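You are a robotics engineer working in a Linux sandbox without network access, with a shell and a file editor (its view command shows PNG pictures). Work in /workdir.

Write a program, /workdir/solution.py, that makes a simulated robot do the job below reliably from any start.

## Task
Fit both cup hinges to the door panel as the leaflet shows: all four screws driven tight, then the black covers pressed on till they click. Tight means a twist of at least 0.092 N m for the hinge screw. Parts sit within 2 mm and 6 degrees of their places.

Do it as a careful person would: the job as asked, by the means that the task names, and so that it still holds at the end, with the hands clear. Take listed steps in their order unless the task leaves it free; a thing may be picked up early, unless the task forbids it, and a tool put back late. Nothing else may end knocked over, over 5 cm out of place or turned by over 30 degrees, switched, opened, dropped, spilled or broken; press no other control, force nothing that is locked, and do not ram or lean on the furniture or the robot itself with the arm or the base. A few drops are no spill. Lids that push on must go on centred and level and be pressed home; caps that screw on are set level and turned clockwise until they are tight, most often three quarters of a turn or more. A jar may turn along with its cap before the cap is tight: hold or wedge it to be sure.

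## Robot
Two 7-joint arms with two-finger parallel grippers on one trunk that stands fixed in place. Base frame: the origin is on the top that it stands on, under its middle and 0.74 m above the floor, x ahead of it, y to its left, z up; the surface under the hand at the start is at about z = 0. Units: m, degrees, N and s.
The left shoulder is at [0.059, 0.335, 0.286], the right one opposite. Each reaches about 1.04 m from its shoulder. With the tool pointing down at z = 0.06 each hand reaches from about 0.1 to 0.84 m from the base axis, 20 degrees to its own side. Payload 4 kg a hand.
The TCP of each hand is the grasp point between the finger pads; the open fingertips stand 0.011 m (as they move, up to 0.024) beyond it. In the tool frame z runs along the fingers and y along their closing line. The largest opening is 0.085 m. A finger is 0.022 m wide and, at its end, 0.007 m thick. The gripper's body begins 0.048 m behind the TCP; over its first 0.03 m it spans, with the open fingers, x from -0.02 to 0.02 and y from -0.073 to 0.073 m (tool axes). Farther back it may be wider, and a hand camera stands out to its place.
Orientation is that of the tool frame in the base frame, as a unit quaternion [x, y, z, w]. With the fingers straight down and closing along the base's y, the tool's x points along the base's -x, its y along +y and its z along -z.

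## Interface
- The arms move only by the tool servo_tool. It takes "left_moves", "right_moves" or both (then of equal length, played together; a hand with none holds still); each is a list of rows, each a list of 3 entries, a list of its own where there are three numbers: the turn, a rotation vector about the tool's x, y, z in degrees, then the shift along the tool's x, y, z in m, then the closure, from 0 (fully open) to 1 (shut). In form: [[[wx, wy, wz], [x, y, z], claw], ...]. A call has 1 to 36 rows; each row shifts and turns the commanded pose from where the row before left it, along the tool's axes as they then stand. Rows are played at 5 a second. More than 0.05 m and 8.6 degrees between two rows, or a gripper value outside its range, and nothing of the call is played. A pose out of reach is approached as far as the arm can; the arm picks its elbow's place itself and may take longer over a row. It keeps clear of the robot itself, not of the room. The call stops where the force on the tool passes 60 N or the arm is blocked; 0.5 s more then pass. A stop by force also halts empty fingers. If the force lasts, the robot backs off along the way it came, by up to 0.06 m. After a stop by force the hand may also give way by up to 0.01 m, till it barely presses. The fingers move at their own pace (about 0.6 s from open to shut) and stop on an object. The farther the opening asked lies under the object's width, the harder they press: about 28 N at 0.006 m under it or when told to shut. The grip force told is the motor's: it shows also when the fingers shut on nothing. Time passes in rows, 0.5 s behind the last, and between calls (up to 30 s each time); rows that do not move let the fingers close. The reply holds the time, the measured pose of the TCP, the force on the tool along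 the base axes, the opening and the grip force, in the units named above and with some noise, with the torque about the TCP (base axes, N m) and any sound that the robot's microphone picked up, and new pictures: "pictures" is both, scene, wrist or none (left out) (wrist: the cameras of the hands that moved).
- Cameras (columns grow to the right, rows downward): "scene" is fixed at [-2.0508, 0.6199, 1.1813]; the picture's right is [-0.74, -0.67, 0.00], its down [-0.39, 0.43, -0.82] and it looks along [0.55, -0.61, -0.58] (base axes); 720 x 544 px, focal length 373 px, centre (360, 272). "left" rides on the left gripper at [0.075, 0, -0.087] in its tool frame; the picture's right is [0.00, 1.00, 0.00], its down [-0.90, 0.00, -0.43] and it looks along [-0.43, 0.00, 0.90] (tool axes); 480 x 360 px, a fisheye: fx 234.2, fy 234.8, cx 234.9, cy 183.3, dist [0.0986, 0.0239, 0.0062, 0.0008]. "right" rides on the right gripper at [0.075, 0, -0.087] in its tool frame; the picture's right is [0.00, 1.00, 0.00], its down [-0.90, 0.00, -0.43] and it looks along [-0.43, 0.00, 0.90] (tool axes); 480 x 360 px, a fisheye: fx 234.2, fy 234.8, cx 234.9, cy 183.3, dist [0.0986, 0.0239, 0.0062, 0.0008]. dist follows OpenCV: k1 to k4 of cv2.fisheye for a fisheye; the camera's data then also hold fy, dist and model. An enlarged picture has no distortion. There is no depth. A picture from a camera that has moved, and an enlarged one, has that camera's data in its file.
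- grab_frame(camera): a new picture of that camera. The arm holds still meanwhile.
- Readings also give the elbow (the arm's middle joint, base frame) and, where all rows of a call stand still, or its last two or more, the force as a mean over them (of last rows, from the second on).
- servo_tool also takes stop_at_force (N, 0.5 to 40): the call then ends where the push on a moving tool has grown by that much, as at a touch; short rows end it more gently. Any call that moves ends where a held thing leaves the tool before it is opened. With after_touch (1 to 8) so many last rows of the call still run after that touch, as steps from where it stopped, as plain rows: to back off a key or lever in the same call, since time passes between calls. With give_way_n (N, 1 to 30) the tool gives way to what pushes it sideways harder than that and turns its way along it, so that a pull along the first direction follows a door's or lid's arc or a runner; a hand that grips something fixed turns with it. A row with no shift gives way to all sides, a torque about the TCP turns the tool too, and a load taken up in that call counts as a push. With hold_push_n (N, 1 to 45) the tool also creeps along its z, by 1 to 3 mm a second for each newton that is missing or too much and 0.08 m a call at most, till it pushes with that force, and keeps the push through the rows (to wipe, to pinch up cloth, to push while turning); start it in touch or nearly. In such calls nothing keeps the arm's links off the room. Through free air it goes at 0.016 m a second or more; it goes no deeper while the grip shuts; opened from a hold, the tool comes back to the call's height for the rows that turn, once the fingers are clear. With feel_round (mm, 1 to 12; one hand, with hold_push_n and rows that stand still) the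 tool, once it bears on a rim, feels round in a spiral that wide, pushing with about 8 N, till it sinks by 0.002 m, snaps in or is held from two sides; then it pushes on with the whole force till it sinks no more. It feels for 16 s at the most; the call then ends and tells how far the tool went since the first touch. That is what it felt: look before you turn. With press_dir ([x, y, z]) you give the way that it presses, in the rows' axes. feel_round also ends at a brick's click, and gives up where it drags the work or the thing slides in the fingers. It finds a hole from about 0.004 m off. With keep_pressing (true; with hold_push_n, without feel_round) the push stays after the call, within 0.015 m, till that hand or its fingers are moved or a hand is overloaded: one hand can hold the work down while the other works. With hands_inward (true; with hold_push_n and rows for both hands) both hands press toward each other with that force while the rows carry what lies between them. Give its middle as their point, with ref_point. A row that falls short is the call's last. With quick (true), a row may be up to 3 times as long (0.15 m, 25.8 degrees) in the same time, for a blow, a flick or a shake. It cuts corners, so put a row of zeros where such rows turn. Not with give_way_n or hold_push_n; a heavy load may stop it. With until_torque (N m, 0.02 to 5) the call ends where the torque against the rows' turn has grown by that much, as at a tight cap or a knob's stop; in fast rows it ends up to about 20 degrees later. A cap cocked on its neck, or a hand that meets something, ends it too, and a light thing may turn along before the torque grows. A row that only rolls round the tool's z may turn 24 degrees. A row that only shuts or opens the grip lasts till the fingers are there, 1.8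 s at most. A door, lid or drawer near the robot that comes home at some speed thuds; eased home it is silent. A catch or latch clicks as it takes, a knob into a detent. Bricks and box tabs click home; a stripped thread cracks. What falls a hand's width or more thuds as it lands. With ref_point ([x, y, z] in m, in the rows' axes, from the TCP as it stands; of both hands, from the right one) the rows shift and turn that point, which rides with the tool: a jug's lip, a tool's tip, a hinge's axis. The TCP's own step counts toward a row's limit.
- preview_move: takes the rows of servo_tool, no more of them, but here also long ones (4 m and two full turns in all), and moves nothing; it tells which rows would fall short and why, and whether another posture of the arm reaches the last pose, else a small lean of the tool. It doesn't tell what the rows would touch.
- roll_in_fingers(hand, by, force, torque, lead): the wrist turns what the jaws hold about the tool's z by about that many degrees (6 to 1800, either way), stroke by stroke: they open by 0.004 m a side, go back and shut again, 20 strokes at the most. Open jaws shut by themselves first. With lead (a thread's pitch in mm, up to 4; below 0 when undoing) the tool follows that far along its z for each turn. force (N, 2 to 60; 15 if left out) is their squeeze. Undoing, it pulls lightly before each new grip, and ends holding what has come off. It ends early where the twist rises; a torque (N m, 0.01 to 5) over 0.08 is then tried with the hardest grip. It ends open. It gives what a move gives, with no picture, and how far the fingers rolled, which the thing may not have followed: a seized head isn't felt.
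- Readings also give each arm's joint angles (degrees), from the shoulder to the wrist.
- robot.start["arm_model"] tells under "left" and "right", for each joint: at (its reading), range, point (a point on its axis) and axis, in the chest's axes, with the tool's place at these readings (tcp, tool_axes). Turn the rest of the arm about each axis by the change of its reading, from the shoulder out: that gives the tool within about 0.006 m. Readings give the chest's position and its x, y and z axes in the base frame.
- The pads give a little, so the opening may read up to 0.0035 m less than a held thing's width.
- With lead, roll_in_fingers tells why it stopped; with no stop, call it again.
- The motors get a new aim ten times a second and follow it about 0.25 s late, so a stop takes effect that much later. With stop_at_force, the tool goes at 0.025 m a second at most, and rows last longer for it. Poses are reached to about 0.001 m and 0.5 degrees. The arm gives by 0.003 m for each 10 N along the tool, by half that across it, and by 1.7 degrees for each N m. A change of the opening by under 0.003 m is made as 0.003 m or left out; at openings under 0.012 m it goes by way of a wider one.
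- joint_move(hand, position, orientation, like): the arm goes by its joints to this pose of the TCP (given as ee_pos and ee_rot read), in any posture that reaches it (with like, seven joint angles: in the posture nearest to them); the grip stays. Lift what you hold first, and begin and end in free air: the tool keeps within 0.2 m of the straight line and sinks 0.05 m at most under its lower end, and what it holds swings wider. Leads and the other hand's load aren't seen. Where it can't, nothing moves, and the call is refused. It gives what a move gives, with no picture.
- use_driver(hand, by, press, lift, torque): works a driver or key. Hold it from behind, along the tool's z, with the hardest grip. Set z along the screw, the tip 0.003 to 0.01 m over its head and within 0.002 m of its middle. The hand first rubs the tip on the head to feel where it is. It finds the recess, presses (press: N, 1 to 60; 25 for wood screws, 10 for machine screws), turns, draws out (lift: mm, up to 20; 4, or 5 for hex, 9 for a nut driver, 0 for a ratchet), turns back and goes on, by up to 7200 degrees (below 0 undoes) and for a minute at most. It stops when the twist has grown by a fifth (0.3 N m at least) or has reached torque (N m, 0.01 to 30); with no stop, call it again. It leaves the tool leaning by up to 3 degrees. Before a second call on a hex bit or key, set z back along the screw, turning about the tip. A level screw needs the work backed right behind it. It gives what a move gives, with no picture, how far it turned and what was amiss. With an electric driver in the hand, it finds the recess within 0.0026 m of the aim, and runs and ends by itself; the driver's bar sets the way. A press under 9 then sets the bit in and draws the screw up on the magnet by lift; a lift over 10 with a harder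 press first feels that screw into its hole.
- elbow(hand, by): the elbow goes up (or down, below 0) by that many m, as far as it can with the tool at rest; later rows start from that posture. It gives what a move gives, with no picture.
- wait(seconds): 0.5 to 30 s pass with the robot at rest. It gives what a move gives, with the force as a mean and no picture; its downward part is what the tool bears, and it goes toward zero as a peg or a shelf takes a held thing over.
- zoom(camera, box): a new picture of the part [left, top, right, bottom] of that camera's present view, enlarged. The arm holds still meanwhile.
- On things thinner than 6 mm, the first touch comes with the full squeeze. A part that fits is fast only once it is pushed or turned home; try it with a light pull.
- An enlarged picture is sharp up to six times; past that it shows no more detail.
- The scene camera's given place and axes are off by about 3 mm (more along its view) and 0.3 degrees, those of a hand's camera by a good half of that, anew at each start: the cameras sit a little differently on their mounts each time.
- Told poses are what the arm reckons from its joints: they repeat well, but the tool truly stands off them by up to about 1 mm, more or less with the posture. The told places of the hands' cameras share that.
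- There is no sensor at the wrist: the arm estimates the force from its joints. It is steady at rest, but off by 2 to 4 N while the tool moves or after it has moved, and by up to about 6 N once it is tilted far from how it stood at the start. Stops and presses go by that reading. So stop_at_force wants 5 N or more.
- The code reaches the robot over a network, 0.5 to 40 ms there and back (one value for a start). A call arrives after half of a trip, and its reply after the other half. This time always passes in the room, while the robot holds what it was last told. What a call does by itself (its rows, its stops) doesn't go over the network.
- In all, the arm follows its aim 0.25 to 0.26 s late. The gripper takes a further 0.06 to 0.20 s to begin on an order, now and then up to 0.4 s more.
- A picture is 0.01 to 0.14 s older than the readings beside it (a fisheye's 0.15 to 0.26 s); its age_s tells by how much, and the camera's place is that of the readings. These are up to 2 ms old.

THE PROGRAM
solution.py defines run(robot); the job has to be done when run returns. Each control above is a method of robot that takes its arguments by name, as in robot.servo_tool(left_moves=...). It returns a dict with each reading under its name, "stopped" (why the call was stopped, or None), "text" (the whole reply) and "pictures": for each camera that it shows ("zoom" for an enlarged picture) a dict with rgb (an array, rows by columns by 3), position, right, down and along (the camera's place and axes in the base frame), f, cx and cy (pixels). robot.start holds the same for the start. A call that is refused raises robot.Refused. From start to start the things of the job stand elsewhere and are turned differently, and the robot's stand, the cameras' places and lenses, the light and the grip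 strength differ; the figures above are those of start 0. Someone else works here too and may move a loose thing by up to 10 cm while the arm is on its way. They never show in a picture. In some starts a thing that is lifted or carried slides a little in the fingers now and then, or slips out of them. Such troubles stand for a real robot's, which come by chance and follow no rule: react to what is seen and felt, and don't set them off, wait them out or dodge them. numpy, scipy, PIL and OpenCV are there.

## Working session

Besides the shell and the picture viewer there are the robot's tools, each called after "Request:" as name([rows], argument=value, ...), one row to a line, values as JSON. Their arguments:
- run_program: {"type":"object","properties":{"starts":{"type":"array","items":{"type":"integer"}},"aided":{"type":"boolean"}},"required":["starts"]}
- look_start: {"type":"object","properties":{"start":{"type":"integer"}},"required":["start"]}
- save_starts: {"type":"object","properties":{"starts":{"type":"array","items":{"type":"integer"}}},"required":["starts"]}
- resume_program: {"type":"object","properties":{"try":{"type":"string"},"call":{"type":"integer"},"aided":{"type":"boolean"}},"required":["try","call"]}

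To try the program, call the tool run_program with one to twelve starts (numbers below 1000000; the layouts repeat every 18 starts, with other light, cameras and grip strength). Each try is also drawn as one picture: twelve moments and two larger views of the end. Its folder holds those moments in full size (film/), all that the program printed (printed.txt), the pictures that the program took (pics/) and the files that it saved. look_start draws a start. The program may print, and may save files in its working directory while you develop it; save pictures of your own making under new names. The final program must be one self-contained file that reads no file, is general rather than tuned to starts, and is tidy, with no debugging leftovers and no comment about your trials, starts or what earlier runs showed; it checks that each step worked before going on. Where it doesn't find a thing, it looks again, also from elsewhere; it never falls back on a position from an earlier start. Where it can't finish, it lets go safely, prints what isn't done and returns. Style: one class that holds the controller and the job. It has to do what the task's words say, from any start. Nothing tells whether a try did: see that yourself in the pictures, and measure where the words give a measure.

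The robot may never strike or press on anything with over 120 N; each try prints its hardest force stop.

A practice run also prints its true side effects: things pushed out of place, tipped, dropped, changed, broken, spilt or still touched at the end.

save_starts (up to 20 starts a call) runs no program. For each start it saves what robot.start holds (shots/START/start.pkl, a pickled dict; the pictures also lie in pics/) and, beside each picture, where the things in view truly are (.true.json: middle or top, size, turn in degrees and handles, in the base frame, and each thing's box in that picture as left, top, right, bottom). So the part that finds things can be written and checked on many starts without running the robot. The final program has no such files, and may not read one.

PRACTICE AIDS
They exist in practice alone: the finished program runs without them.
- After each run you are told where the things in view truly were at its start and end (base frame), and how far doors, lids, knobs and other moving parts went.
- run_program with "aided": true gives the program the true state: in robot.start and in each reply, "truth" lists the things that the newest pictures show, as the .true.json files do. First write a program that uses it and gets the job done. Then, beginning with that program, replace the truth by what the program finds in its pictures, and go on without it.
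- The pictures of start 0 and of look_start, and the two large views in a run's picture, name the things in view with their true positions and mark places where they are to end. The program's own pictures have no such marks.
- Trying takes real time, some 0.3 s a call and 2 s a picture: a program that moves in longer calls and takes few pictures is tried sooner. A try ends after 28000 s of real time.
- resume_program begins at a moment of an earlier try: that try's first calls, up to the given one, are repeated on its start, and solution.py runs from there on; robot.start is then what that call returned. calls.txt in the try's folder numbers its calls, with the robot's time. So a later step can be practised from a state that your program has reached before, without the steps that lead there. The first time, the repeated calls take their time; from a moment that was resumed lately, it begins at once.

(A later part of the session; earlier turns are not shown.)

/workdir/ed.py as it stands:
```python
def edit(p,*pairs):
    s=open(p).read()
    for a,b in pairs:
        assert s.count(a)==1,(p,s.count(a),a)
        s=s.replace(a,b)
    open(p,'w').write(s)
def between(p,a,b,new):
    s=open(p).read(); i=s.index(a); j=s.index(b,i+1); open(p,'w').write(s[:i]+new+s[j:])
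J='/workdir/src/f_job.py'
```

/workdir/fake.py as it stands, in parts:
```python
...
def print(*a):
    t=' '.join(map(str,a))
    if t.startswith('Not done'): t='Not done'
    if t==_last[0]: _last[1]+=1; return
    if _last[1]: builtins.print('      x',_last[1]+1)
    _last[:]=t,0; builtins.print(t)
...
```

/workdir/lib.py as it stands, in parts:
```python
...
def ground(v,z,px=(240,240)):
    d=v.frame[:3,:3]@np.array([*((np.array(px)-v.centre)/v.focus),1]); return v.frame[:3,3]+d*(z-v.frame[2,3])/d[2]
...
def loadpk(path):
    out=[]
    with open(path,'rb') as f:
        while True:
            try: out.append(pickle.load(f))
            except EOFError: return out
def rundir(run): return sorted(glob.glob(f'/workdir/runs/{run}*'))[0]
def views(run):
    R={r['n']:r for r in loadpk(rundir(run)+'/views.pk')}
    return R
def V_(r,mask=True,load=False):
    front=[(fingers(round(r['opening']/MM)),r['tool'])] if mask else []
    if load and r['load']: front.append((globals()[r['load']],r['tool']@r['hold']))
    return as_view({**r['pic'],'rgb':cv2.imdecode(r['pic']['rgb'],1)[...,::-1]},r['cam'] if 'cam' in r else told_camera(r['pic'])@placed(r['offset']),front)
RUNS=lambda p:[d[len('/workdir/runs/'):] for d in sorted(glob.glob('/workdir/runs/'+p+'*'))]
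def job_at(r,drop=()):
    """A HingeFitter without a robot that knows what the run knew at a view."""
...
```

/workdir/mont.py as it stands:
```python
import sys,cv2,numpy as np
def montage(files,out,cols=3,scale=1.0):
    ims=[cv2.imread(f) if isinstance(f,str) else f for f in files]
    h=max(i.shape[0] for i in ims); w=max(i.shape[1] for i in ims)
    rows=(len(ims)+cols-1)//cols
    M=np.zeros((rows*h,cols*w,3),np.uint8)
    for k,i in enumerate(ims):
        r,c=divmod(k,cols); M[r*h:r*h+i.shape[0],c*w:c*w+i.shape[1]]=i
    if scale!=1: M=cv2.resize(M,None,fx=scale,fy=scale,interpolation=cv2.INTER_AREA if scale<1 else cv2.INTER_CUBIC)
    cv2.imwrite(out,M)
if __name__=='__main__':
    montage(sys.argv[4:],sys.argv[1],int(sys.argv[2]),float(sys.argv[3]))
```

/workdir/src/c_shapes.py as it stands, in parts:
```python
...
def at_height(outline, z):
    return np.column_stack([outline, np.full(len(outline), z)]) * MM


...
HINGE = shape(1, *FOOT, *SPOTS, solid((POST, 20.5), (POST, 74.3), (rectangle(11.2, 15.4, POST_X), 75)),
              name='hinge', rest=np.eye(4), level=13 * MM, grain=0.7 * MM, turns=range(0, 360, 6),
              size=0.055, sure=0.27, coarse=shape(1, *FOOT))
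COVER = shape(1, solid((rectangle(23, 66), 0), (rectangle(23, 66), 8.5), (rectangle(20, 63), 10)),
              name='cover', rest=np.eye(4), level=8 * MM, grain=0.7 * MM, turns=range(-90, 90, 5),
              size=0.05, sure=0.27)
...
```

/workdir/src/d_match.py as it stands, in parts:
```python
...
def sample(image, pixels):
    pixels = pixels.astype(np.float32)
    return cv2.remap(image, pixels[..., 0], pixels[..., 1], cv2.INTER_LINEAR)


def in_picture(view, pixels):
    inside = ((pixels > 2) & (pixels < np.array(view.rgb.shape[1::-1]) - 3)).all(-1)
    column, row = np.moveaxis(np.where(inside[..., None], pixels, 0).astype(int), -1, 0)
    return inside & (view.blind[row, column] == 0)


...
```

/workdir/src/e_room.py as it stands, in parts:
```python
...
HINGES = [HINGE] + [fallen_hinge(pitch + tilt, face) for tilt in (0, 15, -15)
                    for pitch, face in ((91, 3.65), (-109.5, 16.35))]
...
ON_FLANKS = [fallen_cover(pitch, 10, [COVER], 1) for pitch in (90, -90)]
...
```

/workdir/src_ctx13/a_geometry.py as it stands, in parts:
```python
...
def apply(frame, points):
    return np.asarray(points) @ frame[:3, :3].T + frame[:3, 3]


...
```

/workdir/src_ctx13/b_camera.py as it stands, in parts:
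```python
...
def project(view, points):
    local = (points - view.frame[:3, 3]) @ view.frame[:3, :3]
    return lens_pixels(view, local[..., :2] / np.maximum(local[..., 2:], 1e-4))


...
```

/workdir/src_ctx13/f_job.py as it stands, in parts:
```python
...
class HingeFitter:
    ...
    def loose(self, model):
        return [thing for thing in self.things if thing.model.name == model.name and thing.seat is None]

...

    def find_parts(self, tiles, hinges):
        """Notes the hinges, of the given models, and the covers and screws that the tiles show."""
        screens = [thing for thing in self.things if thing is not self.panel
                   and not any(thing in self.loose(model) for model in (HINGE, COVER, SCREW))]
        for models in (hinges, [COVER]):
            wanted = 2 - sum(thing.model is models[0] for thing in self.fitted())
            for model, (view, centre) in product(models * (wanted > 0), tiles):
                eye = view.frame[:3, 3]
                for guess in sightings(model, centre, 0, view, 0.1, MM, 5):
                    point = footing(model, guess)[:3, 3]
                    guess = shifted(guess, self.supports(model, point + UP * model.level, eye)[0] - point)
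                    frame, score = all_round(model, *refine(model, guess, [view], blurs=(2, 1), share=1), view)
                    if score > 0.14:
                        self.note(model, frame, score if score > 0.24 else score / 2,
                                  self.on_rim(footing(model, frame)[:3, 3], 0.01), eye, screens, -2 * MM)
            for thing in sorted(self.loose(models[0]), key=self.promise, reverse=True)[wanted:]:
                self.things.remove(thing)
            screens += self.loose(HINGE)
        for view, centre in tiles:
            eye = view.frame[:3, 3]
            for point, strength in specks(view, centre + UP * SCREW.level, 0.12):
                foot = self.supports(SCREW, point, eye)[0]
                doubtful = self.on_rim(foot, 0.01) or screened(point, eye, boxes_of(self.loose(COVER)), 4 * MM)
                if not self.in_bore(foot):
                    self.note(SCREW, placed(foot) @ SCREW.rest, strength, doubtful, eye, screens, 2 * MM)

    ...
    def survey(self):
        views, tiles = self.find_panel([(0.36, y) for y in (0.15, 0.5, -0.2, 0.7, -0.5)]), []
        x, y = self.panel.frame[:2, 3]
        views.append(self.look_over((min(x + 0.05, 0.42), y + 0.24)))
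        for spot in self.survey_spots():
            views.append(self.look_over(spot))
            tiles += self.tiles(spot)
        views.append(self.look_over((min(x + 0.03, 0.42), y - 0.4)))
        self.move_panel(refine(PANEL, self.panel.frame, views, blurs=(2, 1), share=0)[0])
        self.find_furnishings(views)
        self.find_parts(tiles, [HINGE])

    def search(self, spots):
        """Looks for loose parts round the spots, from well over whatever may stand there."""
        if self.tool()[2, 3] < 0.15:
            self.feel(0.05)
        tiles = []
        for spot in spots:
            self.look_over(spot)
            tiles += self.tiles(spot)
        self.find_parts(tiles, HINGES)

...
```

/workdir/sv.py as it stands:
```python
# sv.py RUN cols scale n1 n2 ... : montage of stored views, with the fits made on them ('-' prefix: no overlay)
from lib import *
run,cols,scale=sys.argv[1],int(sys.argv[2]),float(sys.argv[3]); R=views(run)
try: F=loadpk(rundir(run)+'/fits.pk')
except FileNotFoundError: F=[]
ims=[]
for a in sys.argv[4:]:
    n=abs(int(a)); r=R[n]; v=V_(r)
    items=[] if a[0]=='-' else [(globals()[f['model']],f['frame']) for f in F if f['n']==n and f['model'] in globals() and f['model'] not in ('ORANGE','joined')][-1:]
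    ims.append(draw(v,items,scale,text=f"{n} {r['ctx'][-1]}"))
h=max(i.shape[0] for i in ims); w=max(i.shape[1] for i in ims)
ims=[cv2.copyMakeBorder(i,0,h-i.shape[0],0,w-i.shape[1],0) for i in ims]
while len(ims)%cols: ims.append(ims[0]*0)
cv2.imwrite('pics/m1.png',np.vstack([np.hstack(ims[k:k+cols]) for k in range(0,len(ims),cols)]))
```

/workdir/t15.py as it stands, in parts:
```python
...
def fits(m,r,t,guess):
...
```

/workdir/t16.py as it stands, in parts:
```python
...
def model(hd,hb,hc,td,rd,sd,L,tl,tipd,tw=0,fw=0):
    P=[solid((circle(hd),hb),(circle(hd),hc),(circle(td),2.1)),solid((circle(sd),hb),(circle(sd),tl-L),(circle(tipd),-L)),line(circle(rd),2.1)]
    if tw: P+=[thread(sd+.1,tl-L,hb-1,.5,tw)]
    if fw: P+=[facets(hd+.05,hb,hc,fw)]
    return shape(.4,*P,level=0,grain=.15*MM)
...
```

```bash
cd /workdir && cat > t55.py <<'E'
from lib import *
R=views('051')
for n,r in R.items(): print(n,r['call'],r['ctx'][-2:],end=' | ')
E
python t55.py | cut -c1-3000; sed -n 170,206p runs/051_start161/log.txt | cut -c1-200; sed -n 120,217p src/e_room.py
```

```text
1 2 ['calibrate'] | 2 3 ['calibrate'] | 3 5 ['calibrate'] | 4 6 ['calibrate'] | 5 9 ['fetch', 'search'] | 6 10 ['fetch', 'search'] | 7 11 ['fetch', 'search'] | 8 12 ['fetch', 'search'] | 9 13 ['fetch', 'search'] | 10 14 ['fetch', 'search'] | 11 17 ['take', 'locate'] | 12 22 ['take', 'locate'] | 13 44 ['fetch', 'search'] | 14 45 ['fetch', 'search'] | 15 46 ['fetch', 'search'] | 16 47 ['fetch', 'search'] | 17 48 ['fetch', 'search'] | 18 49 ['fetch', 'search'] | 19 52 ['fetch', 'search'] | 20 53 ['fetch', 'search'] | 21 54 ['fetch', 'search'] | 22 55 ['fetch', 'search'] | 23 56 ['fetch', 'search'] | 24 57 ['fetch', 'search'] | 25 60 ['fetch', 'search'] | 26 61 ['fetch', 'search'] | 27 62 ['fetch', 'search']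 | 28 63 ['fetch', 'search'] | 29 64 ['fetch', 'search'] | 30 65 ['fetch', 'search'] | 31 68 ['fetch', 'search'] | 32 69 ['fetch', 'search'] | 33 70 ['fetch', 'search'] | 34 71 ['fetch', 'search'] | 35 72 ['fetch', 'search'] | 36 73 ['fetch', 'search'] | 37 76 ['fetch', 'locate'] | 38 82 ['take', 'locate'] | 39 87 ['fetch', 'locate'] | 40 92 ['take', 'locate'] | 41 102 ['fetch', 'locate'] | 42 107 ['fetch', 'search'] | 43 108 ['fetch', 'search'] | 44 109 ['fetch', 'search'] | 45 110 ['fetch', 'search'] | 46 111 ['fetch', 'search'] | 47 112 ['fetch', 'search'] | 48 117 ['fetch', 'locate'] | 49 120 ['fetch', 'locate'] | 50 125 ['fetch', 'locate'] | 51 129 ['fetch', 'search'] | 52 130 ['fetch', 'search'] | 53 131 ['fetch', 'search'] | 54 132 ['fetch', 'search'] | 55 133 ['fetch', 'search'] | 56 134 ['fetch', 'search'] | 57 142 ['fetch', 'locate'] | 58 147 ['fetch', 'search'] | 59 148 ['fetch', 'search'] | 60 149 ['fetch', 'search'] | 61 150 ['fetch', 'search'] | 62 151 ['fetch', 'search'] | 63 152 ['fetch', 'search'] | 64 156 ['fetch', 'locate'] | 65 161 ['fetch', 'locate'] | 66 166 ['fetch', 'search'] | 67 167 ['fetch', 'search'] | 68 168 ['fetch', 'search'] | 69 169 ['fetch', 'search'] | 70 170 ['fetch', 'search'] | 71 171 ['fetch', 'search'] | 72 174 ['take', 'locate'] | 73 180 ['take', 'locate'] | 74 199 ['fetch', 'search'] | 75 200 ['fetch', 'search'] | 76 201 ['fetch', 'search'] | 77 202 ['fetch', 'search'] | 78 203 ['fetch', 'search'] | 79 204 ['fetch', 'search'] | 80 207 ['fetch', 'search'] | 81 208 ['fetch', 'search'] | 82 209 ['fetch', 'search'] | 83 210 ['fetch', 'search'] | 84 211 ['fetch', 'search'] | 85 212 ['fetch', 'search'] | 86 215 ['fetch', 'search'] | 87 216 ['fetch', 'search'] | 88 217 ['fetch', 'search'] | 89 218 ['fetch', 'search'] | 90 219 ['fetch',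 'search'] | 91 220 ['fetch', 'search'] | 92 223 ['fetch', 'search'] | 93 224 ['fetch', 'search'] | 94 225 ['fetch', 'search'] | 95 226 ['fetch', 'search'] | 96 227 ['fetch', 'search'] | 97 228 ['fetch', 'search'] | 98 231 ['take', 'locate'] | 99 236 ['fetch', 'search'] | 100 237 ['fetch', 'search'] | 101 238 ['fetch', 'search'] | 102 239 ['fetch', 'search'] | 103 240 ['fetch', 'search'] | 104 241 ['fetch', 'search'] | 105 244 ['fetch', 'locate'] | 106 249 ['fetch', 'locate'] | 107 
1204.2 c73   >>> look_at l
1204.2 c73      choose 116 finite 116 -> ('left', np.float64(1.89), ['(486.5 -55.8 98.1|-180 5)']) 0.1s
1211.1 c75      at l (485.9 -56.0 97.7|-180 5) J [62, 48, 34, 81, -26, 56, -24]
1211.1 c75   >>> locate l 
1211.1 c76      view 37 [('panel', 354, 64, 9, -90.0, 0), ('hinge', 432, 149, 44, -89.0, 0), ('hinge', 431, -21, 44, -91.0, 0), ('cover', 422, -21, 23, -91.0, 0), ('cover', 299, -171, 11, -60.0, 90), 
1211.1 c76      fit v37 match COVER (517.9 -43.0 -0.0|-1.3 0.0 0.0) 0.19 from (515.2 -55.7 -0.0|-1.4 0.0 0.0)
1211.1 c76      fit v37 match COVER (519.5 -41.4 6.0|-1.2 0.0 0.0) 0.20 from (515.2 -55.7 6.0|-1.4 0.0 0.0)
1211.1 c76      fit v37 match COVER1 (516.5 -39.8 11.3|-1.3 90.0 0.0) 0.22 from (510.2 -55.5 11.3|-1.4 90.0 0.0)
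1211.1 c76      fit v37 match COVER1 (506.9 -40.6 17.3|-1.3 90.0 0.0) 0.23 from (510.2 -55.5 17.3|-1.4 90.0 0.0)
1211.1 c76      fit v37 match COVER2 (511.5 -39.1 11.3|-1.3 -90.0 0.0) 0.38 from (520.2 -55.8 11.3|-1.4 -90.0 0.0)
1211.1 c76      fit v37 match COVER2 (513.0 -38.6 17.3|-1.3 -90.0 0.0) 0.38 from (520.2 -55.8 17.3|-1.4 -90.0 0.0)
1211.1 c76      fit v37 match COVER3 (518.1 -43.6 10.5|178.8 0.0 180.0) 0.21 from (515.2 -55.7 10.5|178.6 0.0 180.0)
1211.1 c76      fit v37 match COVER3 (499.4 -38.2 16.5|178.8 0.0 -180.0) 0.21 from (515.2 -55.7 16.5|178.6 0.0 180.0)
1211.1 c76      side COVER -> COVER2
1211.1 c76      fit v37 match_askew COVER2 (522.8 -37.4 22.9|0.2 -63.8 -1.5) 0.42 from (513.0 -38.6 17.3|-1.3 -90.0 0.0)
1214.6 c77      * elbow stop:  heard: None turned None (486.0 -56.3 98.0|-180 5) F [-1.4, 1.1, -0.1] T [0.05, -0.16, -0.14] open 0.0852
1214.6 c77      choose 0 finite 0 -> None 0.0s
1214.6 c77      choose 240 finite 240 -> ('left', np.float64(10.03), ['(508.3 -36.9 82.4|-1 -19)', '(306.3 139.6 80.4|120 -45)']) 0.6s
1214.6 c77   >>> take l 
1224.4 c81      at l (508.3 -36.3 82.4|-1 -19) J [34, 44, -19, 93, 44, 39, 101]
1224.4 c81   >>>> locate l 
1224.4 c82      view 38 [('panel', 354, 64, 9, -90.0, 0), ('hinge', 432, 149, 44, -89.0, 0), ('hinge', 431, -21, 44, -91.0, 0), ('cover', 422, -21, 23, -91.0, 0), ('cover', 299, -171, 11, -60.0, 90), 
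1224.4 c82      fit v38 match COVER (522.3 -46.4 0.0|-1.0 0.0 0.0) 0.33 from (531.4 -37.8 0.0|-1.4 0.0 0.0)
1224.4 c82      fit v38 match COVER (517.1 -20.9 6.0|-1.0 0.0 0.0) 0.47 from (531.4 -37.8 6.0|-1.4 0.0 0.0)
1224.4 c82      fit v38 match COVER1 (511.9 -20.9 11.3|-1.0 90.0 0.0) 0.24 from (526.4 -37.6 11.3|-1.4 90.0 0.0)
1224.4 c82      fit v38 match COVER1 (515.1 -22.7 17.3|-1.0 90.0 0.0) 0.26 from (526.4 -37.6 17.3|-1.4 90.0 0.0)
1224.4 c82      fit v38 match COVER2 (520.2 -43.5 11.3|-1.5 -90.0 0.0) 0.22 from (536.4 -37.9 11.3|-1.4 -90.0 0.0)
1224.4 c82      fit v38 match COVER2 (526.8 -38.2 17.3|-0.9 -90.0 0.0) 0.19 from (536.4 -37.9 17.3|-1.4 -90.0 0.0)
1224.4 c82      fit v38 match COVER3 (520.7 -47.6 10.5|179.1 0.0 180.0) 0.27 from (531.4 -37.8 10.5|178.6 0.0 180.0)
1224.4 c82      fit v38 match COVER3 (515.2 -43.8 16.5|179.0 0.0 180.0) 0.34 from (531.4 -37.8 16.5|178.6 0.0 180.0)
1224.4 c82      side COVER2 -> COVER
1224.4 c82      fit v38 match_askew COVER (516.8 -37.0 6.0|-1.0 0.0 0.0) 0.52 from (517.1 -20.9 6.0|-1.0 0.0 0.0)
1224.4 c82   !! FALSE from take
1224.4 c82      choose 0 finite 0 -> None 0.0s
1224.4 c82   !! TROUBLE in fetch : no way to take the cover was found
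1224.4 c82   > fit_cover l the left hinge
1224.4 c82   >> fetch l cover
        needed = np.where(body[0, 0, :, 3] > 0.03, np.minimum(needed, gap[0, 0] - MM), needed)
        cost = (np.linalg.norm(np.diff(frames[..., :3, 3], axis=1), axis=2).sum(1)
                + 0.05 * np.abs(np.diff(angles, axis=1)).sum((1, 2))
                + 0.5 * np.maximum(1 - gap[:, 5:-5].min((1, 2)) / 0.025, 0)
                + np.maximum(1 - slack[:, 5:].min(1) / 20, 0) ** 2 + 2 * np.maximum(1 - slack[:, -1] / 25, 0) ** 2
                + (angles[:, -1, 2] / 1.5) ** 4 + 3 * np.clip(1 - angles[:, 5:, 5].min(1) / 0.4, 0, 1) ** 2)
        cost[(gap < needed).any((1, 2))] = np.inf
        if np.isfinite(cost.min()):
            return Item(frames=frames[cost.argmin()], cost=cost.min(), joints=angles[cost.argmin(), -1])
    return None


# ---------------------------------------------------------------- ways to hold the parts

def grasp(model, point, yaw, pitch, spot, width, opening, cost, final=True):
    """A hold in which a point of the resting part, given from its place on the table, lies at a
    spot of the tool. Only a final one serves to fit the part; the others can set it aside."""
    hold = placed(spot) @ inverse(tool_frames([*point, yaw, pitch])) @ model.rest
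    return Item(hold=hold, spot=np.array(spot), width=width * MM, opening=opening * MM, cost=cost, final=final)


def low_spot(depth, pitch, width, aside=0):
    """The spot of the pads that lies depth over their lowest point: at their end or corner."""
    inset = depth / (abs(np.sin(np.radians(pitch))) + np.cos(np.radians(pitch)))
    return np.array([-np.sign(pitch) * (11 - inset) if pitch else aside, 0, pad_end(width * MM) / MM - inset]) * MM


PITCHES = (0, 20, -20, 40, -35, 60)
HEAD = SCREW.rest[:3, 3]

# A part is approached from and lifted to its hover. In the fingers it is looked at in its details
# (point, size); it may have slid down by its play, swung between the pads, and moved with its freedom.
vars(HINGE).update(hover=0.065, details=[((0, 0, 0.008), 0.05)], play=0.046, swing=28, freedom='xyzY', grasps=[
    grasp(HINGE, (POST_X * MM, 0, 0.042), yaw + skew, pitch, (0, 0, 0.01), width, 38,
          abs(yaw) / 150 + abs(pitch) / 25 + abs(skew) / 8, not skew)
    for yaw, width in ((0, 16.9), (90, 12.7), (-90, 12.7), (180, 16.9)) for pitch in PITCHES for skew in (0, -22, 22)])
vars(DRIVER).update(
    hover=0.09, details=[((0, 0, 0.06), 0.05), ((0, 0, 0.205), 0.04)], play=0.024, swing=0, freedom='xyzXY',
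    grasps=[grasp(DRIVER, UP * 0.205, yaw, 0, (-2 * MM, 0, 0), 42, 72, 0) for yaw in (0, 180)])
vars(SCREW).update(hover=0.03, details=[(SCREW.middle, 0.02)], play=0.004, swing=0, freedom='yzX', grasps=[
    *[grasp(SCREW, HEAD, 0, pitch, low_spot(3.9, pitch, 8.9), 8.9, 20, abs(pitch - 62) / 20) for pitch in (54, 62, 70)],
    *[grasp(SCREW, HEAD, yaw, 0, low_spot(3.6, 0, 8.9, aside), 8.9, 18, 0.4, False)
      for yaw in (0, 180) for aside in (-7, 7)],
    *[grasp(SCREW, HEAD, yaw + skew, pitch, low_spot(3.6, pitch, 8.9), 8.9, 18 + abs(skew) / 5,
            abs(pitch) / 40 + (skew / 22) ** 2, False)
      for yaw in (0, 180) for pitch in PITCHES for skew in (0, -15, 15, -30, 30, -45, 45)],
    *[grasp(SCREW, UP * 3.5 * MM, yaw + skew, pitch, low_spot(3, pitch, 16.5), 16.5, 27,
            2 + abs(pitch) / 30 + abs(skew) / 6, False)
      for yaw in (-90, 90) for pitch in PITCHES[:5] for skew in (0, -12, 12, -25, 25)]])


def fallen_hinge(pitch, face):
    """A hinge that has tipped over, so that a face of its post is on top. It is taken by the post."""
    model = lying(HINGE, pitch, (face, 0, 35), size=0.065, hover=0.05)
    post = apply(model.rest, (POST_X * MM, 0, 0.045))
    model.grasps = [grasp(model, post, yaw, lean, low_spot(5, lean, 16.9), 16.9, 34, 0.3 - abs(lean) / 200)
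                    for yaw in (0, 180) for lean in (0, 25, -25, 45, -45, 60)]
    return model


# A fallen hinge lies flat on one of two sides, or with one of its ends up on something.
HINGES = [HINGE] + [fallen_hinge(pitch + tilt, face) for tilt in (0, 15, -15)
                    for pitch, face in ((91, 3.65), (-109.5, 16.35))]


def cover_grasps(model, breadth):
    """Holds on a cover's ends or flanks. It can only be fitted when held upright by its ends."""
    return [grasp(model, UP * 5 * MM, yaw + skew, pitch, low_spot(3.5 if pitch else 3, pitch, width), width,
                  width + 19 + abs(skew) / 4, abs(pitch) / 40 + abs(skew) / 10,
                  model is COVER and width == 66 and not pitch)
            for yaw, width in ((0, 66), (90, breadth), (-90, breadth), (180, 66)) for pitch in PITCHES
            for skew in ((0,) if width == 66 else (0, -25, 25))]


def turning_grasps(model):
    """Holds on the ends of a flat cover with which it can also be stood on a flank."""
    return [grasp(model, (direction(yaw) * offset + UP * 5) * MM, yaw, pitch, low_spot(3.5, pitch, 66),
                  66, 85, 0, False)
            for yaw in (0, 180) for pitch, offset in ((55, 4.5), (45, 6.5), (-35, -8))]


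def fallen_cover(pitch, breadth, righted, favour):
    """A cover on a flank or on its back. A quarter turn brings it onto one of its righted sides.
    The favour makes up for the faint edges in its hollow."""
    model = lying(HOLLOW_COVER, pitch, (0, 0, 5), hover=0.04, righted=righted, favour=favour)
    model.grasps = cover_grasps(model, breadth) + turning_grasps(model if pitch == 180 else COVER)
    return model


vars(COVER).update(hover=0.04, details=[((0, 0, 0.006), 0.04)], play=0.008, swing=0, freedom='xyzY',
                   favour=1, grasps=cover_grasps(COVER, 23))
ON_FLANKS = [fallen_cover(pitch, 10, [COVER], 1) for pitch in (90, -90)]
COVERS = [COVER, *ON_FLANKS, fallen_cover(180, 23, ON_FLANKS, 1.2)]

# Offsets that are tried in turn. A screw may sit deeper between the pads than the camera can tell,
# and a cover only goes on within about a millimetre of its place.
SCREW_AIMS = np.array([(x, 0, 0) for x in (0, 0.5, 1.5)]) * MM
COVER_AIMS = np.array([(x - 0.4, y, 0) for y in (0, 1.2, -1.2) for x in (0, -1.2, 1.2)]) * MM
```

```bash
cd /workdir && python sv.py 051 4 1 -32 -33 -34 -35 -36 37 38 41 48 57 64 98
```

```text
(no output)
```

View /workdir/pics/m1.png

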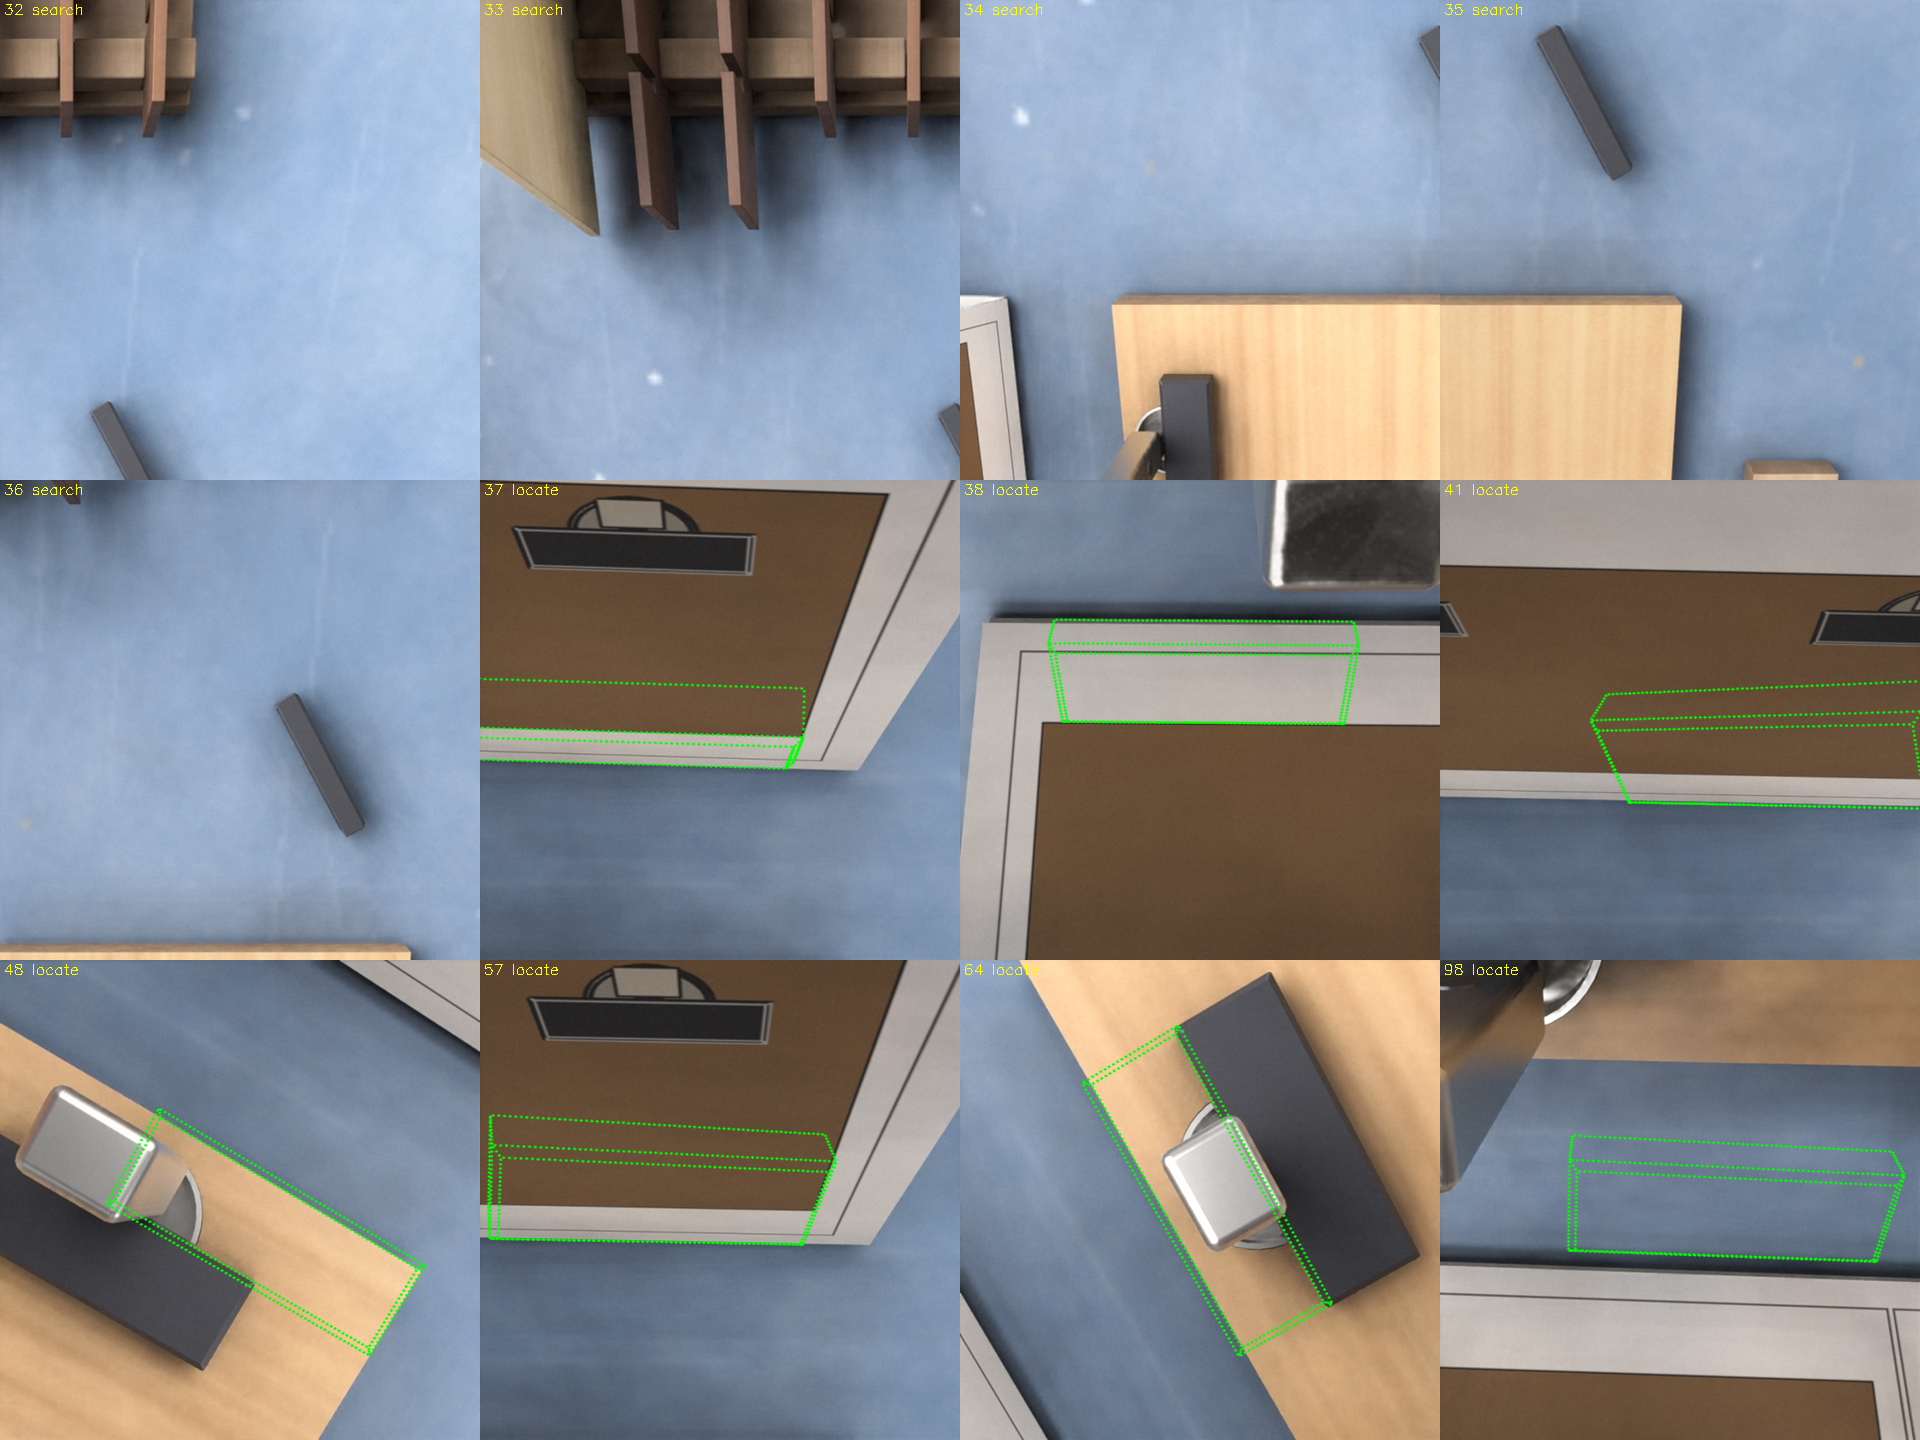

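```bash
cd /workdir && cat > t56.py <<'E'
from lib import *
from multiprocessing import Pool
def colour(model,frame,view):
    inside=np.vstack([at_height(np.array(list(product((-4,0,4),np.arange(-28,29,4.)))),5)])
    px=project(view,apply(frame,inside)); ok=in_picture(view,px)
    if ok.sum()<5: return None
    return sample(view.rgb,px[ok][None])[0].astype(float)
def work(run):
    out=[]
    try: R=views(run); F=loadpk(rundir(run)+'/fits.pk')
    except Exception: return out
    last={}
    for f in F:
        if f['model'].startswith('COVER') and f['ctx'][-1]=='locate': last[f['n']]=f
    for n,f in last.items():
        r=R[n]; m=globals()[f['model']]; v=V_(r); c=colour(m,f['frame'],v)
        if c is None: continue
        mid=apply(f['frame'],m.middle); tr=[np.linalg.norm((np.array(t['centre'])-mid)[:2]) for t in r['truth'] if 'cover' in t['name']]
        out.append((run,n,f['model'],round(f['score'],2),min(tr) if tr else (-1 if not r['truth'] else 1),np.median(c,0),np.percentile(c.mean(1),[10,90]),np.median(v.rgb.reshape(-1,3),0),np.percentile(v.rgb.mean(2),[2,98])))
    return out
runs=[r for r in RUNS('0') if int(r[:3])>=30]
with Pool(8) as p: O=sum(p.map(work,runs),[])
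pickle.dump(O,open('t56.pk','wb'))
real=[o for o in O if 0<=o[4]<0.006]; fake=[o for o in O if o[4]>0.012]
print(len(O),len(real),len(fake))
real.sort(key=lambda o:-o[5].mean())
for o in real[:25]: print(o[0],o[1],o[2],o[3],o[5],o[6].round(),o[7],o[8].round())
print('chroma')
real.sort(key=lambda o:-np.ptp(np.log(o[5]+25)))
for o in real[:12]: print(o[0],o[1],o[2],o[3],o[5],o[6].round(),o[7],np.ptp(np.log(o[5]+25)).round(2))
print('fake')
for o in fake: print(o[0],o[1],o[2],o[3],round(o[4],3),o[5],o[6].round(),o[7],np.ptp(np.log(o[5]+25)).round(2))
E
nproc; time python t56.py
```

```text
2
324 286 33
043_start142 143 COVER 0.69 [207. 235. 254.] [227. 237.] [156. 200. 245.] [ 36. 242.]
050_start175 121 COVER 0.62 [223. 221. 224.] [203. 235.] [253. 231. 199.] [ 38. 249.]
041_start127 119 COVER 0.62 [215. 220. 227.] [207. 230.] [227. 202. 170.] [ 27. 236.]
044_start159 113 COVER 0.6 [233. 219. 207.] [194. 231.] [253. 221. 172.] [ 30. 234.]
044_start151 131 COVER 0.64 [236. 218. 203.] [205. 223.] [168. 174. 178.] [ 31. 226.]
035_start97 153 COVER 0.61 [228. 216. 202.] [198. 224.] [155. 163. 171.] [ 27. 221.]
050_start173 110 COVER 0.67 [227. 216. 200.] [203. 229.] [173. 188. 195.] [ 30. 232.]
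041_start125 116 COVER 0.69 [219. 209. 199.] [199. 218.] [200. 208. 212.] [ 32. 231.]
033_start85 121 COVER 0.67 [216. 201. 187.] [191. 210.] [253. 216. 166.] [ 30. 232.]
044_start159 118 COVER 0.59 [212. 200. 189.] [179. 217.] [239. 197. 150.] [ 21. 219.]
050_start173 115 COVER 0.64 [208. 199. 184.] [182. 210.] [236. 200. 151.] [ 25. 224.]
043_start138 120 COVER 0.68 [199. 197. 193.] [187. 206.] [177. 193. 203.] [ 28. 211.]
035_start98 114 COVER 0.61 [206. 192. 186.] [183. 201.] [152. 159. 170.] [ 31. 205.]
037_start115 128 COVER 0.65 [203. 192. 174.] [175. 201.] [163. 172. 172.] [ 29. 206.]
037_start123 358 COVER 0.68 [196. 194. 179.] [134. 224.] [151. 168. 174.] [ 30. 222.]
041_start134 134 COVER 0.69 [184. 187. 196.] [169. 204.] [221. 192. 160.] [ 28. 220.]
043_start143 116 COVER 0.68 [187. 189. 189.] [175. 202.] [177. 199. 221.] [ 36. 220.]
035_start101 114 COVER 0.64 [175. 190. 197.] [169. 200.] [146. 178. 204.] [ 33. 204.]
044_start156 140 COVER 0.65 [193. 189. 180.] [160. 207.] [185. 202. 213.] [ 32. 220.]
035_start91 119 COVER 0.67 [187. 184. 187.] [176. 201.] [232. 194. 157.] [ 41. 217.]
049_start161 14 COVER 0.74 [182. 180. 191.] [173. 194.] [222. 189. 170.] [ 35. 233.]
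033_start84 153 COVER 0.6 [178. 182. 191.] [168. 193.] [151. 173. 200.] [ 28. 197.]
048_start161 16 COVER 0.73 [179. 178. 187.] [171. 189.] [217. 185. 167.] [ 33. 229.]
050_start181 118 COVER 0.68 [172. 178. 187.] [171. 186.] [197. 173. 145.] [ 26. 208.]
050_start181 113 COVER 0.68 [169. 175. 184.] [169. 185.] [195. 171. 144.] [ 28. 207.]
chroma
048_start161 14 COVER1 0.82 [46. 35. 27.] [34. 38.] [191. 164. 127.] 0.31
050_start174 153 COVER1 0.6 [39. 29. 22.] [27. 34.] [169. 142. 106.] 0.31
048_start161 15 COVER1 0.83 [49. 38. 30.] [36. 42.] [203. 174. 134.] 0.3
049_start161 13 COVER2 0.61 [49. 40. 32.] [37. 45.] [217. 183. 151.] 0.26
043_start142 143 COVER 0.69 [207. 235. 254.] [227. 237.] [156. 200. 245.] 0.18
038_start111 8 COVER 0.58 [71. 62. 56.] [49. 78.] [103. 107. 109.] 0.17
035_start107 121 COVER 0.62 [168. 161. 140.] [134. 182.] [157. 168. 164.] 0.16
041_start124 132 COVER 0.68 [128. 118. 106.] [103. 128.] [110. 116. 119.] 0.16
041_start131 166 COVER 0.76 [91. 82. 75.] [ 79. 157.] [139. 149. 155.] 0.15
035_start97 157 COVER 0.54 [99. 90. 83.] [ 81. 114.] [166. 172. 175.] 0.14
043_start145 115 COVER 0.6 [50. 55. 61.] [47. 77.] [129. 110.  85.] 0.14
037_start115 128 COVER 0.65 [203. 192. 174.] [175. 201.] [163. 172. 172.] 0.14
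fake
034_start78 120 COVER 0.07 0.115 [139. 159. 171.] [155. 160.] [172. 194. 207.] 0.18
035_start106 114 COVER 0.01 0.077 [125. 139. 152.] [137. 141.] [129. 142. 157.] 0.17
037_start108 132 COVER 0.32 0.146 [226. 175. 118.] [167. 188.] [140. 150. 124.] 0.56
037_start108 133 COVER 0.35 0.145 [227. 184. 137.] [173. 189.] [129. 139. 131.] 0.44
037_start108 134 COVER 0.19 0.147 [205. 158. 109.] [149. 168.] [186. 143. 111.] 0.54
038_start111 15 COVER 0.16 0.153 [178. 133.  88.] [125. 144.] [160. 118.  96.] 0.59
038_start111 22 COVER 0.14 0.152 [30. 31. 32.] [27. 43.] [76. 85. 92.] 0.04
038_start111 47 COVER 0.03 0.051 [ 93.  101.  111.5] [ 92. 108.] [ 96. 100.  92.] 0.15
038_start111 54 COVER 0.24 0.045 [182. 139.  94.] [130. 150.] [121. 128. 117.] 0.55
038_start111 61 COVER 0.0 0.089 [183. 144.  99.] [133. 148.] [178. 140. 111.] 0.52
038_start111 92 COVER 0.05 0.249 [45. 46. 47.] [41. 62.] [78. 68. 68.] 0.03
038_start111 147 COVER 0.15 0.18 [165. 122.  79.] [111. 126.] [112.  99.  81.] 0.6
041_start130 110 COVER 0.01 0.067 [ 97. 109. 124.] [106. 117.] [ 98. 109. 122.] 0.2
041_start134 121 COVER -0.0 0.036 [145. 166. 193.] [ 27. 210.] [143. 162. 187.] 0.25
047_start161 15 COVER3 0.5 0.012 [14. 13. 14.] [10. 70.] [163. 141. 121.] 0.03
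047_start161 36 COVER3 0.5 0.028 [27. 26. 28.] [13. 47.] [173. 151. 138.] 0.04
051_start161 37 COVER2 0.42 0.097 [103.  78.  57.] [75. 82.] [104. 108. 127.] 0.45
051_start161 38 COVER 0.52 0.096 [184. 177. 172.] [172. 181.] [104.  80.  71.] 0.06
051_start161 39 COVER2 0.38 0.096 [100.  77.  54.] [74. 85.] [ 97.  93. 109.] 0.46
051_start161 40 COVER 0.53 0.102 [191. 184. 178.] [178. 189.] [110.  96.  93.] 0.06
051_start161 41 COVER 0.02 0.101 [104.  78.  56.] [76. 82.] [ 99.  98. 116.] 0.47
051_start161 48 COVER 0.3 0.037 [222. 179. 141.] [152. 199.] [131. 142. 141.] 0.4
051_start161 49 COVER 0.36 0.037 [222. 179. 137.] [152. 200.] [133. 145. 145.] 0.42
051_start161 57 COVER 0.08 0.1 [103.  78.  55.] [77. 80.] [100. 103. 119.] 0.47
051_start161 64 COVER 0.28 0.022 [201. 178. 145.] [139. 239.] [134. 141. 138.] 0.28
051_start161 98 COVER 0.04 0.077 [108. 124. 146.] [122. 129.] [110. 120. 128.] 0.25
051_start161 105 COVER 0.28 0.032 [195. 159. 123.] [113. 175.] [117. 129. 130.] 0.4
051_start161 106 COVER 0.36 0.034 [207. 174. 132.] [155. 202.] [124. 138. 133.] 0.39
051_start161 107 COVER 0.33 0.034 [205. 167. 129.] [120. 183.] [120. 133. 135.] 0.4
051_start161 115 COVER1 0.56 0.095 [ 80.  91. 107.] [82. 99.] [91. 78. 57.] 0.23
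051_start161 116 COVER1 0.35 0.091 [172. 165. 161.] [ 65. 173.] [ 95. 101. 119.] 0.06
051_start161 117 COVER1 0.54 0.09 [ 89. 103. 122.] [ 92. 149.] [94. 90. 82.] 0.25
051_start161 118 COVER1 0.34 0.087 [172. 167. 163.] [100. 173.] [103. 100.  93.] 0.05
real	0m9.912s
user	0m13.415s
sys	0m3.840s
```

```bash
cd /workdir && cp -r src src_ctx14 && python - <<'E'
from ed import *
edit(J,("""    def find_parts(self, tiles, hinges):
        \"\"\"Notes the hinges, of the given models, and the covers and screws that the tiles show.\"\"\"""",
"""    def find_parts(self, tiles, hinges, covers):
        \"\"\"Notes the hinges and covers, of the given models, and the screws that the tiles show.\"\"\""""),
("for models in (hinges, [COVER]):","for models in (hinges, covers):"),
("self.find_parts(tiles, [HINGE])","self.find_parts(tiles, [HINGE], [COVER])"),
("self.find_parts(tiles, HINGES)","self.find_parts(tiles, HINGES, [COVER, *ON_FLANKS])"))
E
cat > t57.py <<'E'
from lib import *
from multiprocessing import Pool
def nm(m): return next(k for k,v in globals().items() if v is m and k.isupper())
def work(run):
    out=[]
    try: R=views(run)
    except Exception: return out
    ns=[n for n,r in R.items() if r['ctx'][-1]=='search' and 'fit_cover' in r['ctx'] and r['pic']['rgb'] is not None]
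    groups=[]; k=0
    while k+5<len(ns)+0:
        if ns[k+5]==ns[k]+5: groups.append(ns[k+1:k+6]); k+=6
        else: k+=1
    for g in groups[:16]:
        r=R[g[0]]
        tiles=[(V_(R[n]),ground(V_(R[n]),0)) for n in g]
        tr={tuple(np.round(np.array(t['centre'])*1000).astype(int).tolist())+(t.get('tilt'),) for n in g for t in R[n]['truth'] if 'cover' in t['name']}
        res=[]
        for covers in ([COVER],[COVER,*ON_FLANKS]):
            j=job_at(r,('COVER','COVER1','COVER2','COVER3','SCREW')); t=time.time()
            j.find_parts(tiles,HINGES,covers)
            res.append([(nm(x.model),*np.round(apply(x.frame,x.model.middle)*1000).astype(int).tolist(),round(float(x.score),2)) for x in j.loose(COVER)]+[round(time.time()-t,1)])
        print(run,g[0],'T',tr,'\n      old',res[0],'\n      new',res[1],flush=True)
    return out
runs=[r for r in RUNS('0') if int(r[:3])>=41]
with Pool(2) as p: p.map(work,runs,1)
E
time python t57.py 2>&1 | cut -c1-200
```

```text
041_start128 131 T {(352, 5, 23, 0), (417, -18, 23, 0)} 
      old [('COVER', 352, 6, 23, 0.52), 3.5] 
      new [('COVER', 352, 6, 23, 0.52), 7.7]
041_start126 148 T {(480, -214, 5, 0), (98, -130, 5, 0)} 
      old [('COVER', 481, -215, 5, 0.6), ('COVER', 377, -28, 5, 0.05), 3.5] 
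      new [('COVER', 481, -215, 5, 0.6), ('COVER2', 375, -32, 11, 0.17), 7.9]
041_start130 112 T {(342, -128, 5, 0), (252, -5, 5, 0)} 
      old [('COVER', 344, -128, 5, 0.56), ('COVER', 252, -4, 5, 0.56), 3.2] 
      new [('COVER', 344, -128, 5, 0.56), ('COVER', 252, -4, 5, 0.56), 9.2]
041_start134 123 T {(99, -64, 5, 0), (360, -148, 5, 0)} 
      old [('COVER', 362, -148, 5, 0.46), 3.9] 
      new [('COVER', 362, -148, 5, 0.46), ('COVER2', 325, -27, 29, 0.2), 9.5]
043_start142 149 T {(433, -14, 23, 0), (80, 99, 5, 0)} 
      old [('COVER', 80, 99, 5, 0.48), 3.8] 
      new [('COVER', 80, 99, 5, 0.48), 7.9]
044_start155 127 T {(144, -73, 5, 0), (424, -20, 23, 0)} 
      old [('COVER', 143, -74, 5, 0.51), 3.3] 
      new [('COVER', 143, -74, 5, 0.51), 8.9]
047_start161 6 T {(323, -17, 23, 180), (422, -21, 23, 0)} 
      old [('COVER', 320, -16, 23, 0.39), 3.1] 
      new [('COVER', 320, -16, 23, 0.39), 8.2]
048_start161 6 T {(323, -17, 23, 180), (422, -21, 23, 0)} 
      old [('COVER', 322, -15, 23, 0.37), 3.5] 
      new [('COVER', 322, -15, 23, 0.37), 8.4]
047_start161 21 T {(283, 162, 23, 180), (422, -21, 23, 0)} 
      old [('COVER', 283, 164, 23, 0.42), 3.7] 
      new [('COVER', 283, 164, 23, 0.42), 6.4]
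049_start161 6 T {(323, -17, 23, 180), (422, -21, 23, 0)} 
      old [('COVER', 320, -16, 23, 0.38), 3.4] 
      new [('COVER', 320, -16, 23, 0.38), 9.0]
047_start161 38 T {(433, 164, 29, 174), (426, -21, 23, 0)} 
      old [('COVER', 433, 166, 23, 0.25), 2.7] 
      new [('COVER1', 512, 25, 11, 0.45), 8.7]
050_start174 142 T {(383, -196, 5, 180), (410, -19, 23, 0)} 
      old [('COVER', 383, -196, 5, 0.29), 3.9] 
      new [('COVER2', 536, -115, 11, 0.3), 9.5]
047_start161 44 T {(433, 164, 29, 174), (426, -21, 23, 0)} 
      old [3.5] 
      new [('COVER2', 3, 306, 11, 0.37), 8.3]
050_start183 128 T {(402, 115, 23, 0), (443, -26, 23, 0)} 
      old [('COVER', 400, 116, 23, 0.55), 3.6] 
      new [('COVER', 400, 116, 23, 0.55), 9.1]
047_start161 50 T {(433, 164, 29, 174), (426, -21, 23, 0)} 
      old [4.2] 
      new [('COVER1', 256, -48, 11, 0.17), 9.0]
051_start161 6 T {(323, -17, 23, 180), (422, -21, 23, 0)} 
      old [('COVER', 323, -16, 23, 0.46), 3.9] 
      new [('COVER', 323, -16, 23, 0.46), 8.8]
047_start161 56 T {(433, 164, 29, 174), (426, -21, 23, 0)} 
      old [('COVER', 452, -303, 5, 0.24), 3.2] 
      new [('COVER1', 509, -53, 11, 0.32), 9.5]
051_start161 14 T {(299, -171, 11, 90), (422, -21, 23, 0)} 
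      old [('COVER', 515, -45, 5, 0.25), 2.3] 
      new [('COVER1', 300, -171, 11, 0.42), 8.7]
051_start161 20 T {(299, -171, 11, 90), (422, -21, 23, 0)} 
      old [('COVER', 287, -76, 23, 0.08), 2.5] 
      new [('COVER1', 301, -172, 11, 0.6), 6.4]
051_start161 26 T {(299, -171, 11, 90), (422, -21, 23, 0)} 
      old [('COVER', 294, -169, 5, 0.08), 2.4] 
      new [('COVER2', 300, -171, 11, 0.49), 6.1]
051_start161 32 T {(299, -171, 11, 90), (422, -21, 23, 0)} 
      old [('COVER', 515, -52, 5, 0.31), 2.9] 
      new [('COVER2', 299, -170, 11, 0.49), 7.5]
051_start161 43 T {(299, -171, 11, 90), (422, -21, 23, 0)} 
      old [('COVER', 446, -45, 23, 0.19), 3.8] 
      new [('COVER2', 513, -33, 11, 0.67), 7.1]
051_start161 52 T {(299, -171, 11, 90), (422, -21, 23, 0)} 
      old [('COVER', 514, -43, 5, 0.27), 2.5] 
      new [('COVER2', 298, -171, 11, 0.41), 7.2]
051_start161 59 T {(299, -171, 11, 90), (422, -21, 23, 0)} 
      old [('COVER', 446, -21, 23, 0.17), 3.0] 
      new [('COVER2', 502, -25, 11, 0.47), 6.3]
051_start161 67 T {(299, -171, 11, 90), (422, -21, 23, 0)} 
      old [('COVER', 298, -172, 5, 0.25), 2.5] 
      new [('COVER2', 297, -171, 11, 0.47), 8.3]
051_start161 75 T {(298, -27, 29, 90), (422, -21, 23, 0)} 
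      old [('COVER', 299, -24, 23, 0.11), 3.3] 
      new [('COVER2', 297, -27, 29, 0.55), 6.5]
051_start161 81 T {(298, -27, 29, 90), (422, -21, 23, 0)} 
      old [('COVER', 285, -24, 23, 0.11), 2.3] 
      new [('COVER2', 169, 82, 11, 0.36), 5.6]
051_start161 87 T {(298, -27, 29, 90), (422, -21, 23, 0)} 
      old [('COVER', 287, -20, 23, 0.09), 2.3] 
      new [('COVER2', 296, -27, 29, 0.5), 5.5]
051_start161 93 T {(298, -27, 29, 90), (422, -21, 23, 0)} 
      old [('COVER', 489, 11, 5, 0.26), 2.3] 
      new [('COVER2', 295, -27, 29, 0.62), 5.7]
051_start161 100 T {(298, -27, 29, 90), (422, -21, 23, 0)} 
      old [('COVER', 443, 19, 23, 0.25), 2.3] 
      new [('COVER2', 509, -3, 11, 0.47), 5.6]
051_start161 110 T {(298, -27, 29, 90), (422, -21, 23, 0)} 
      old [('COVER', 515, -5, 5, 0.27), 2.2] 
      new [('COVER1', 511, -5, 11, 0.29), 7.7]
real	3m54.700s
user	5m33.535s
sys	0m4.992s
```

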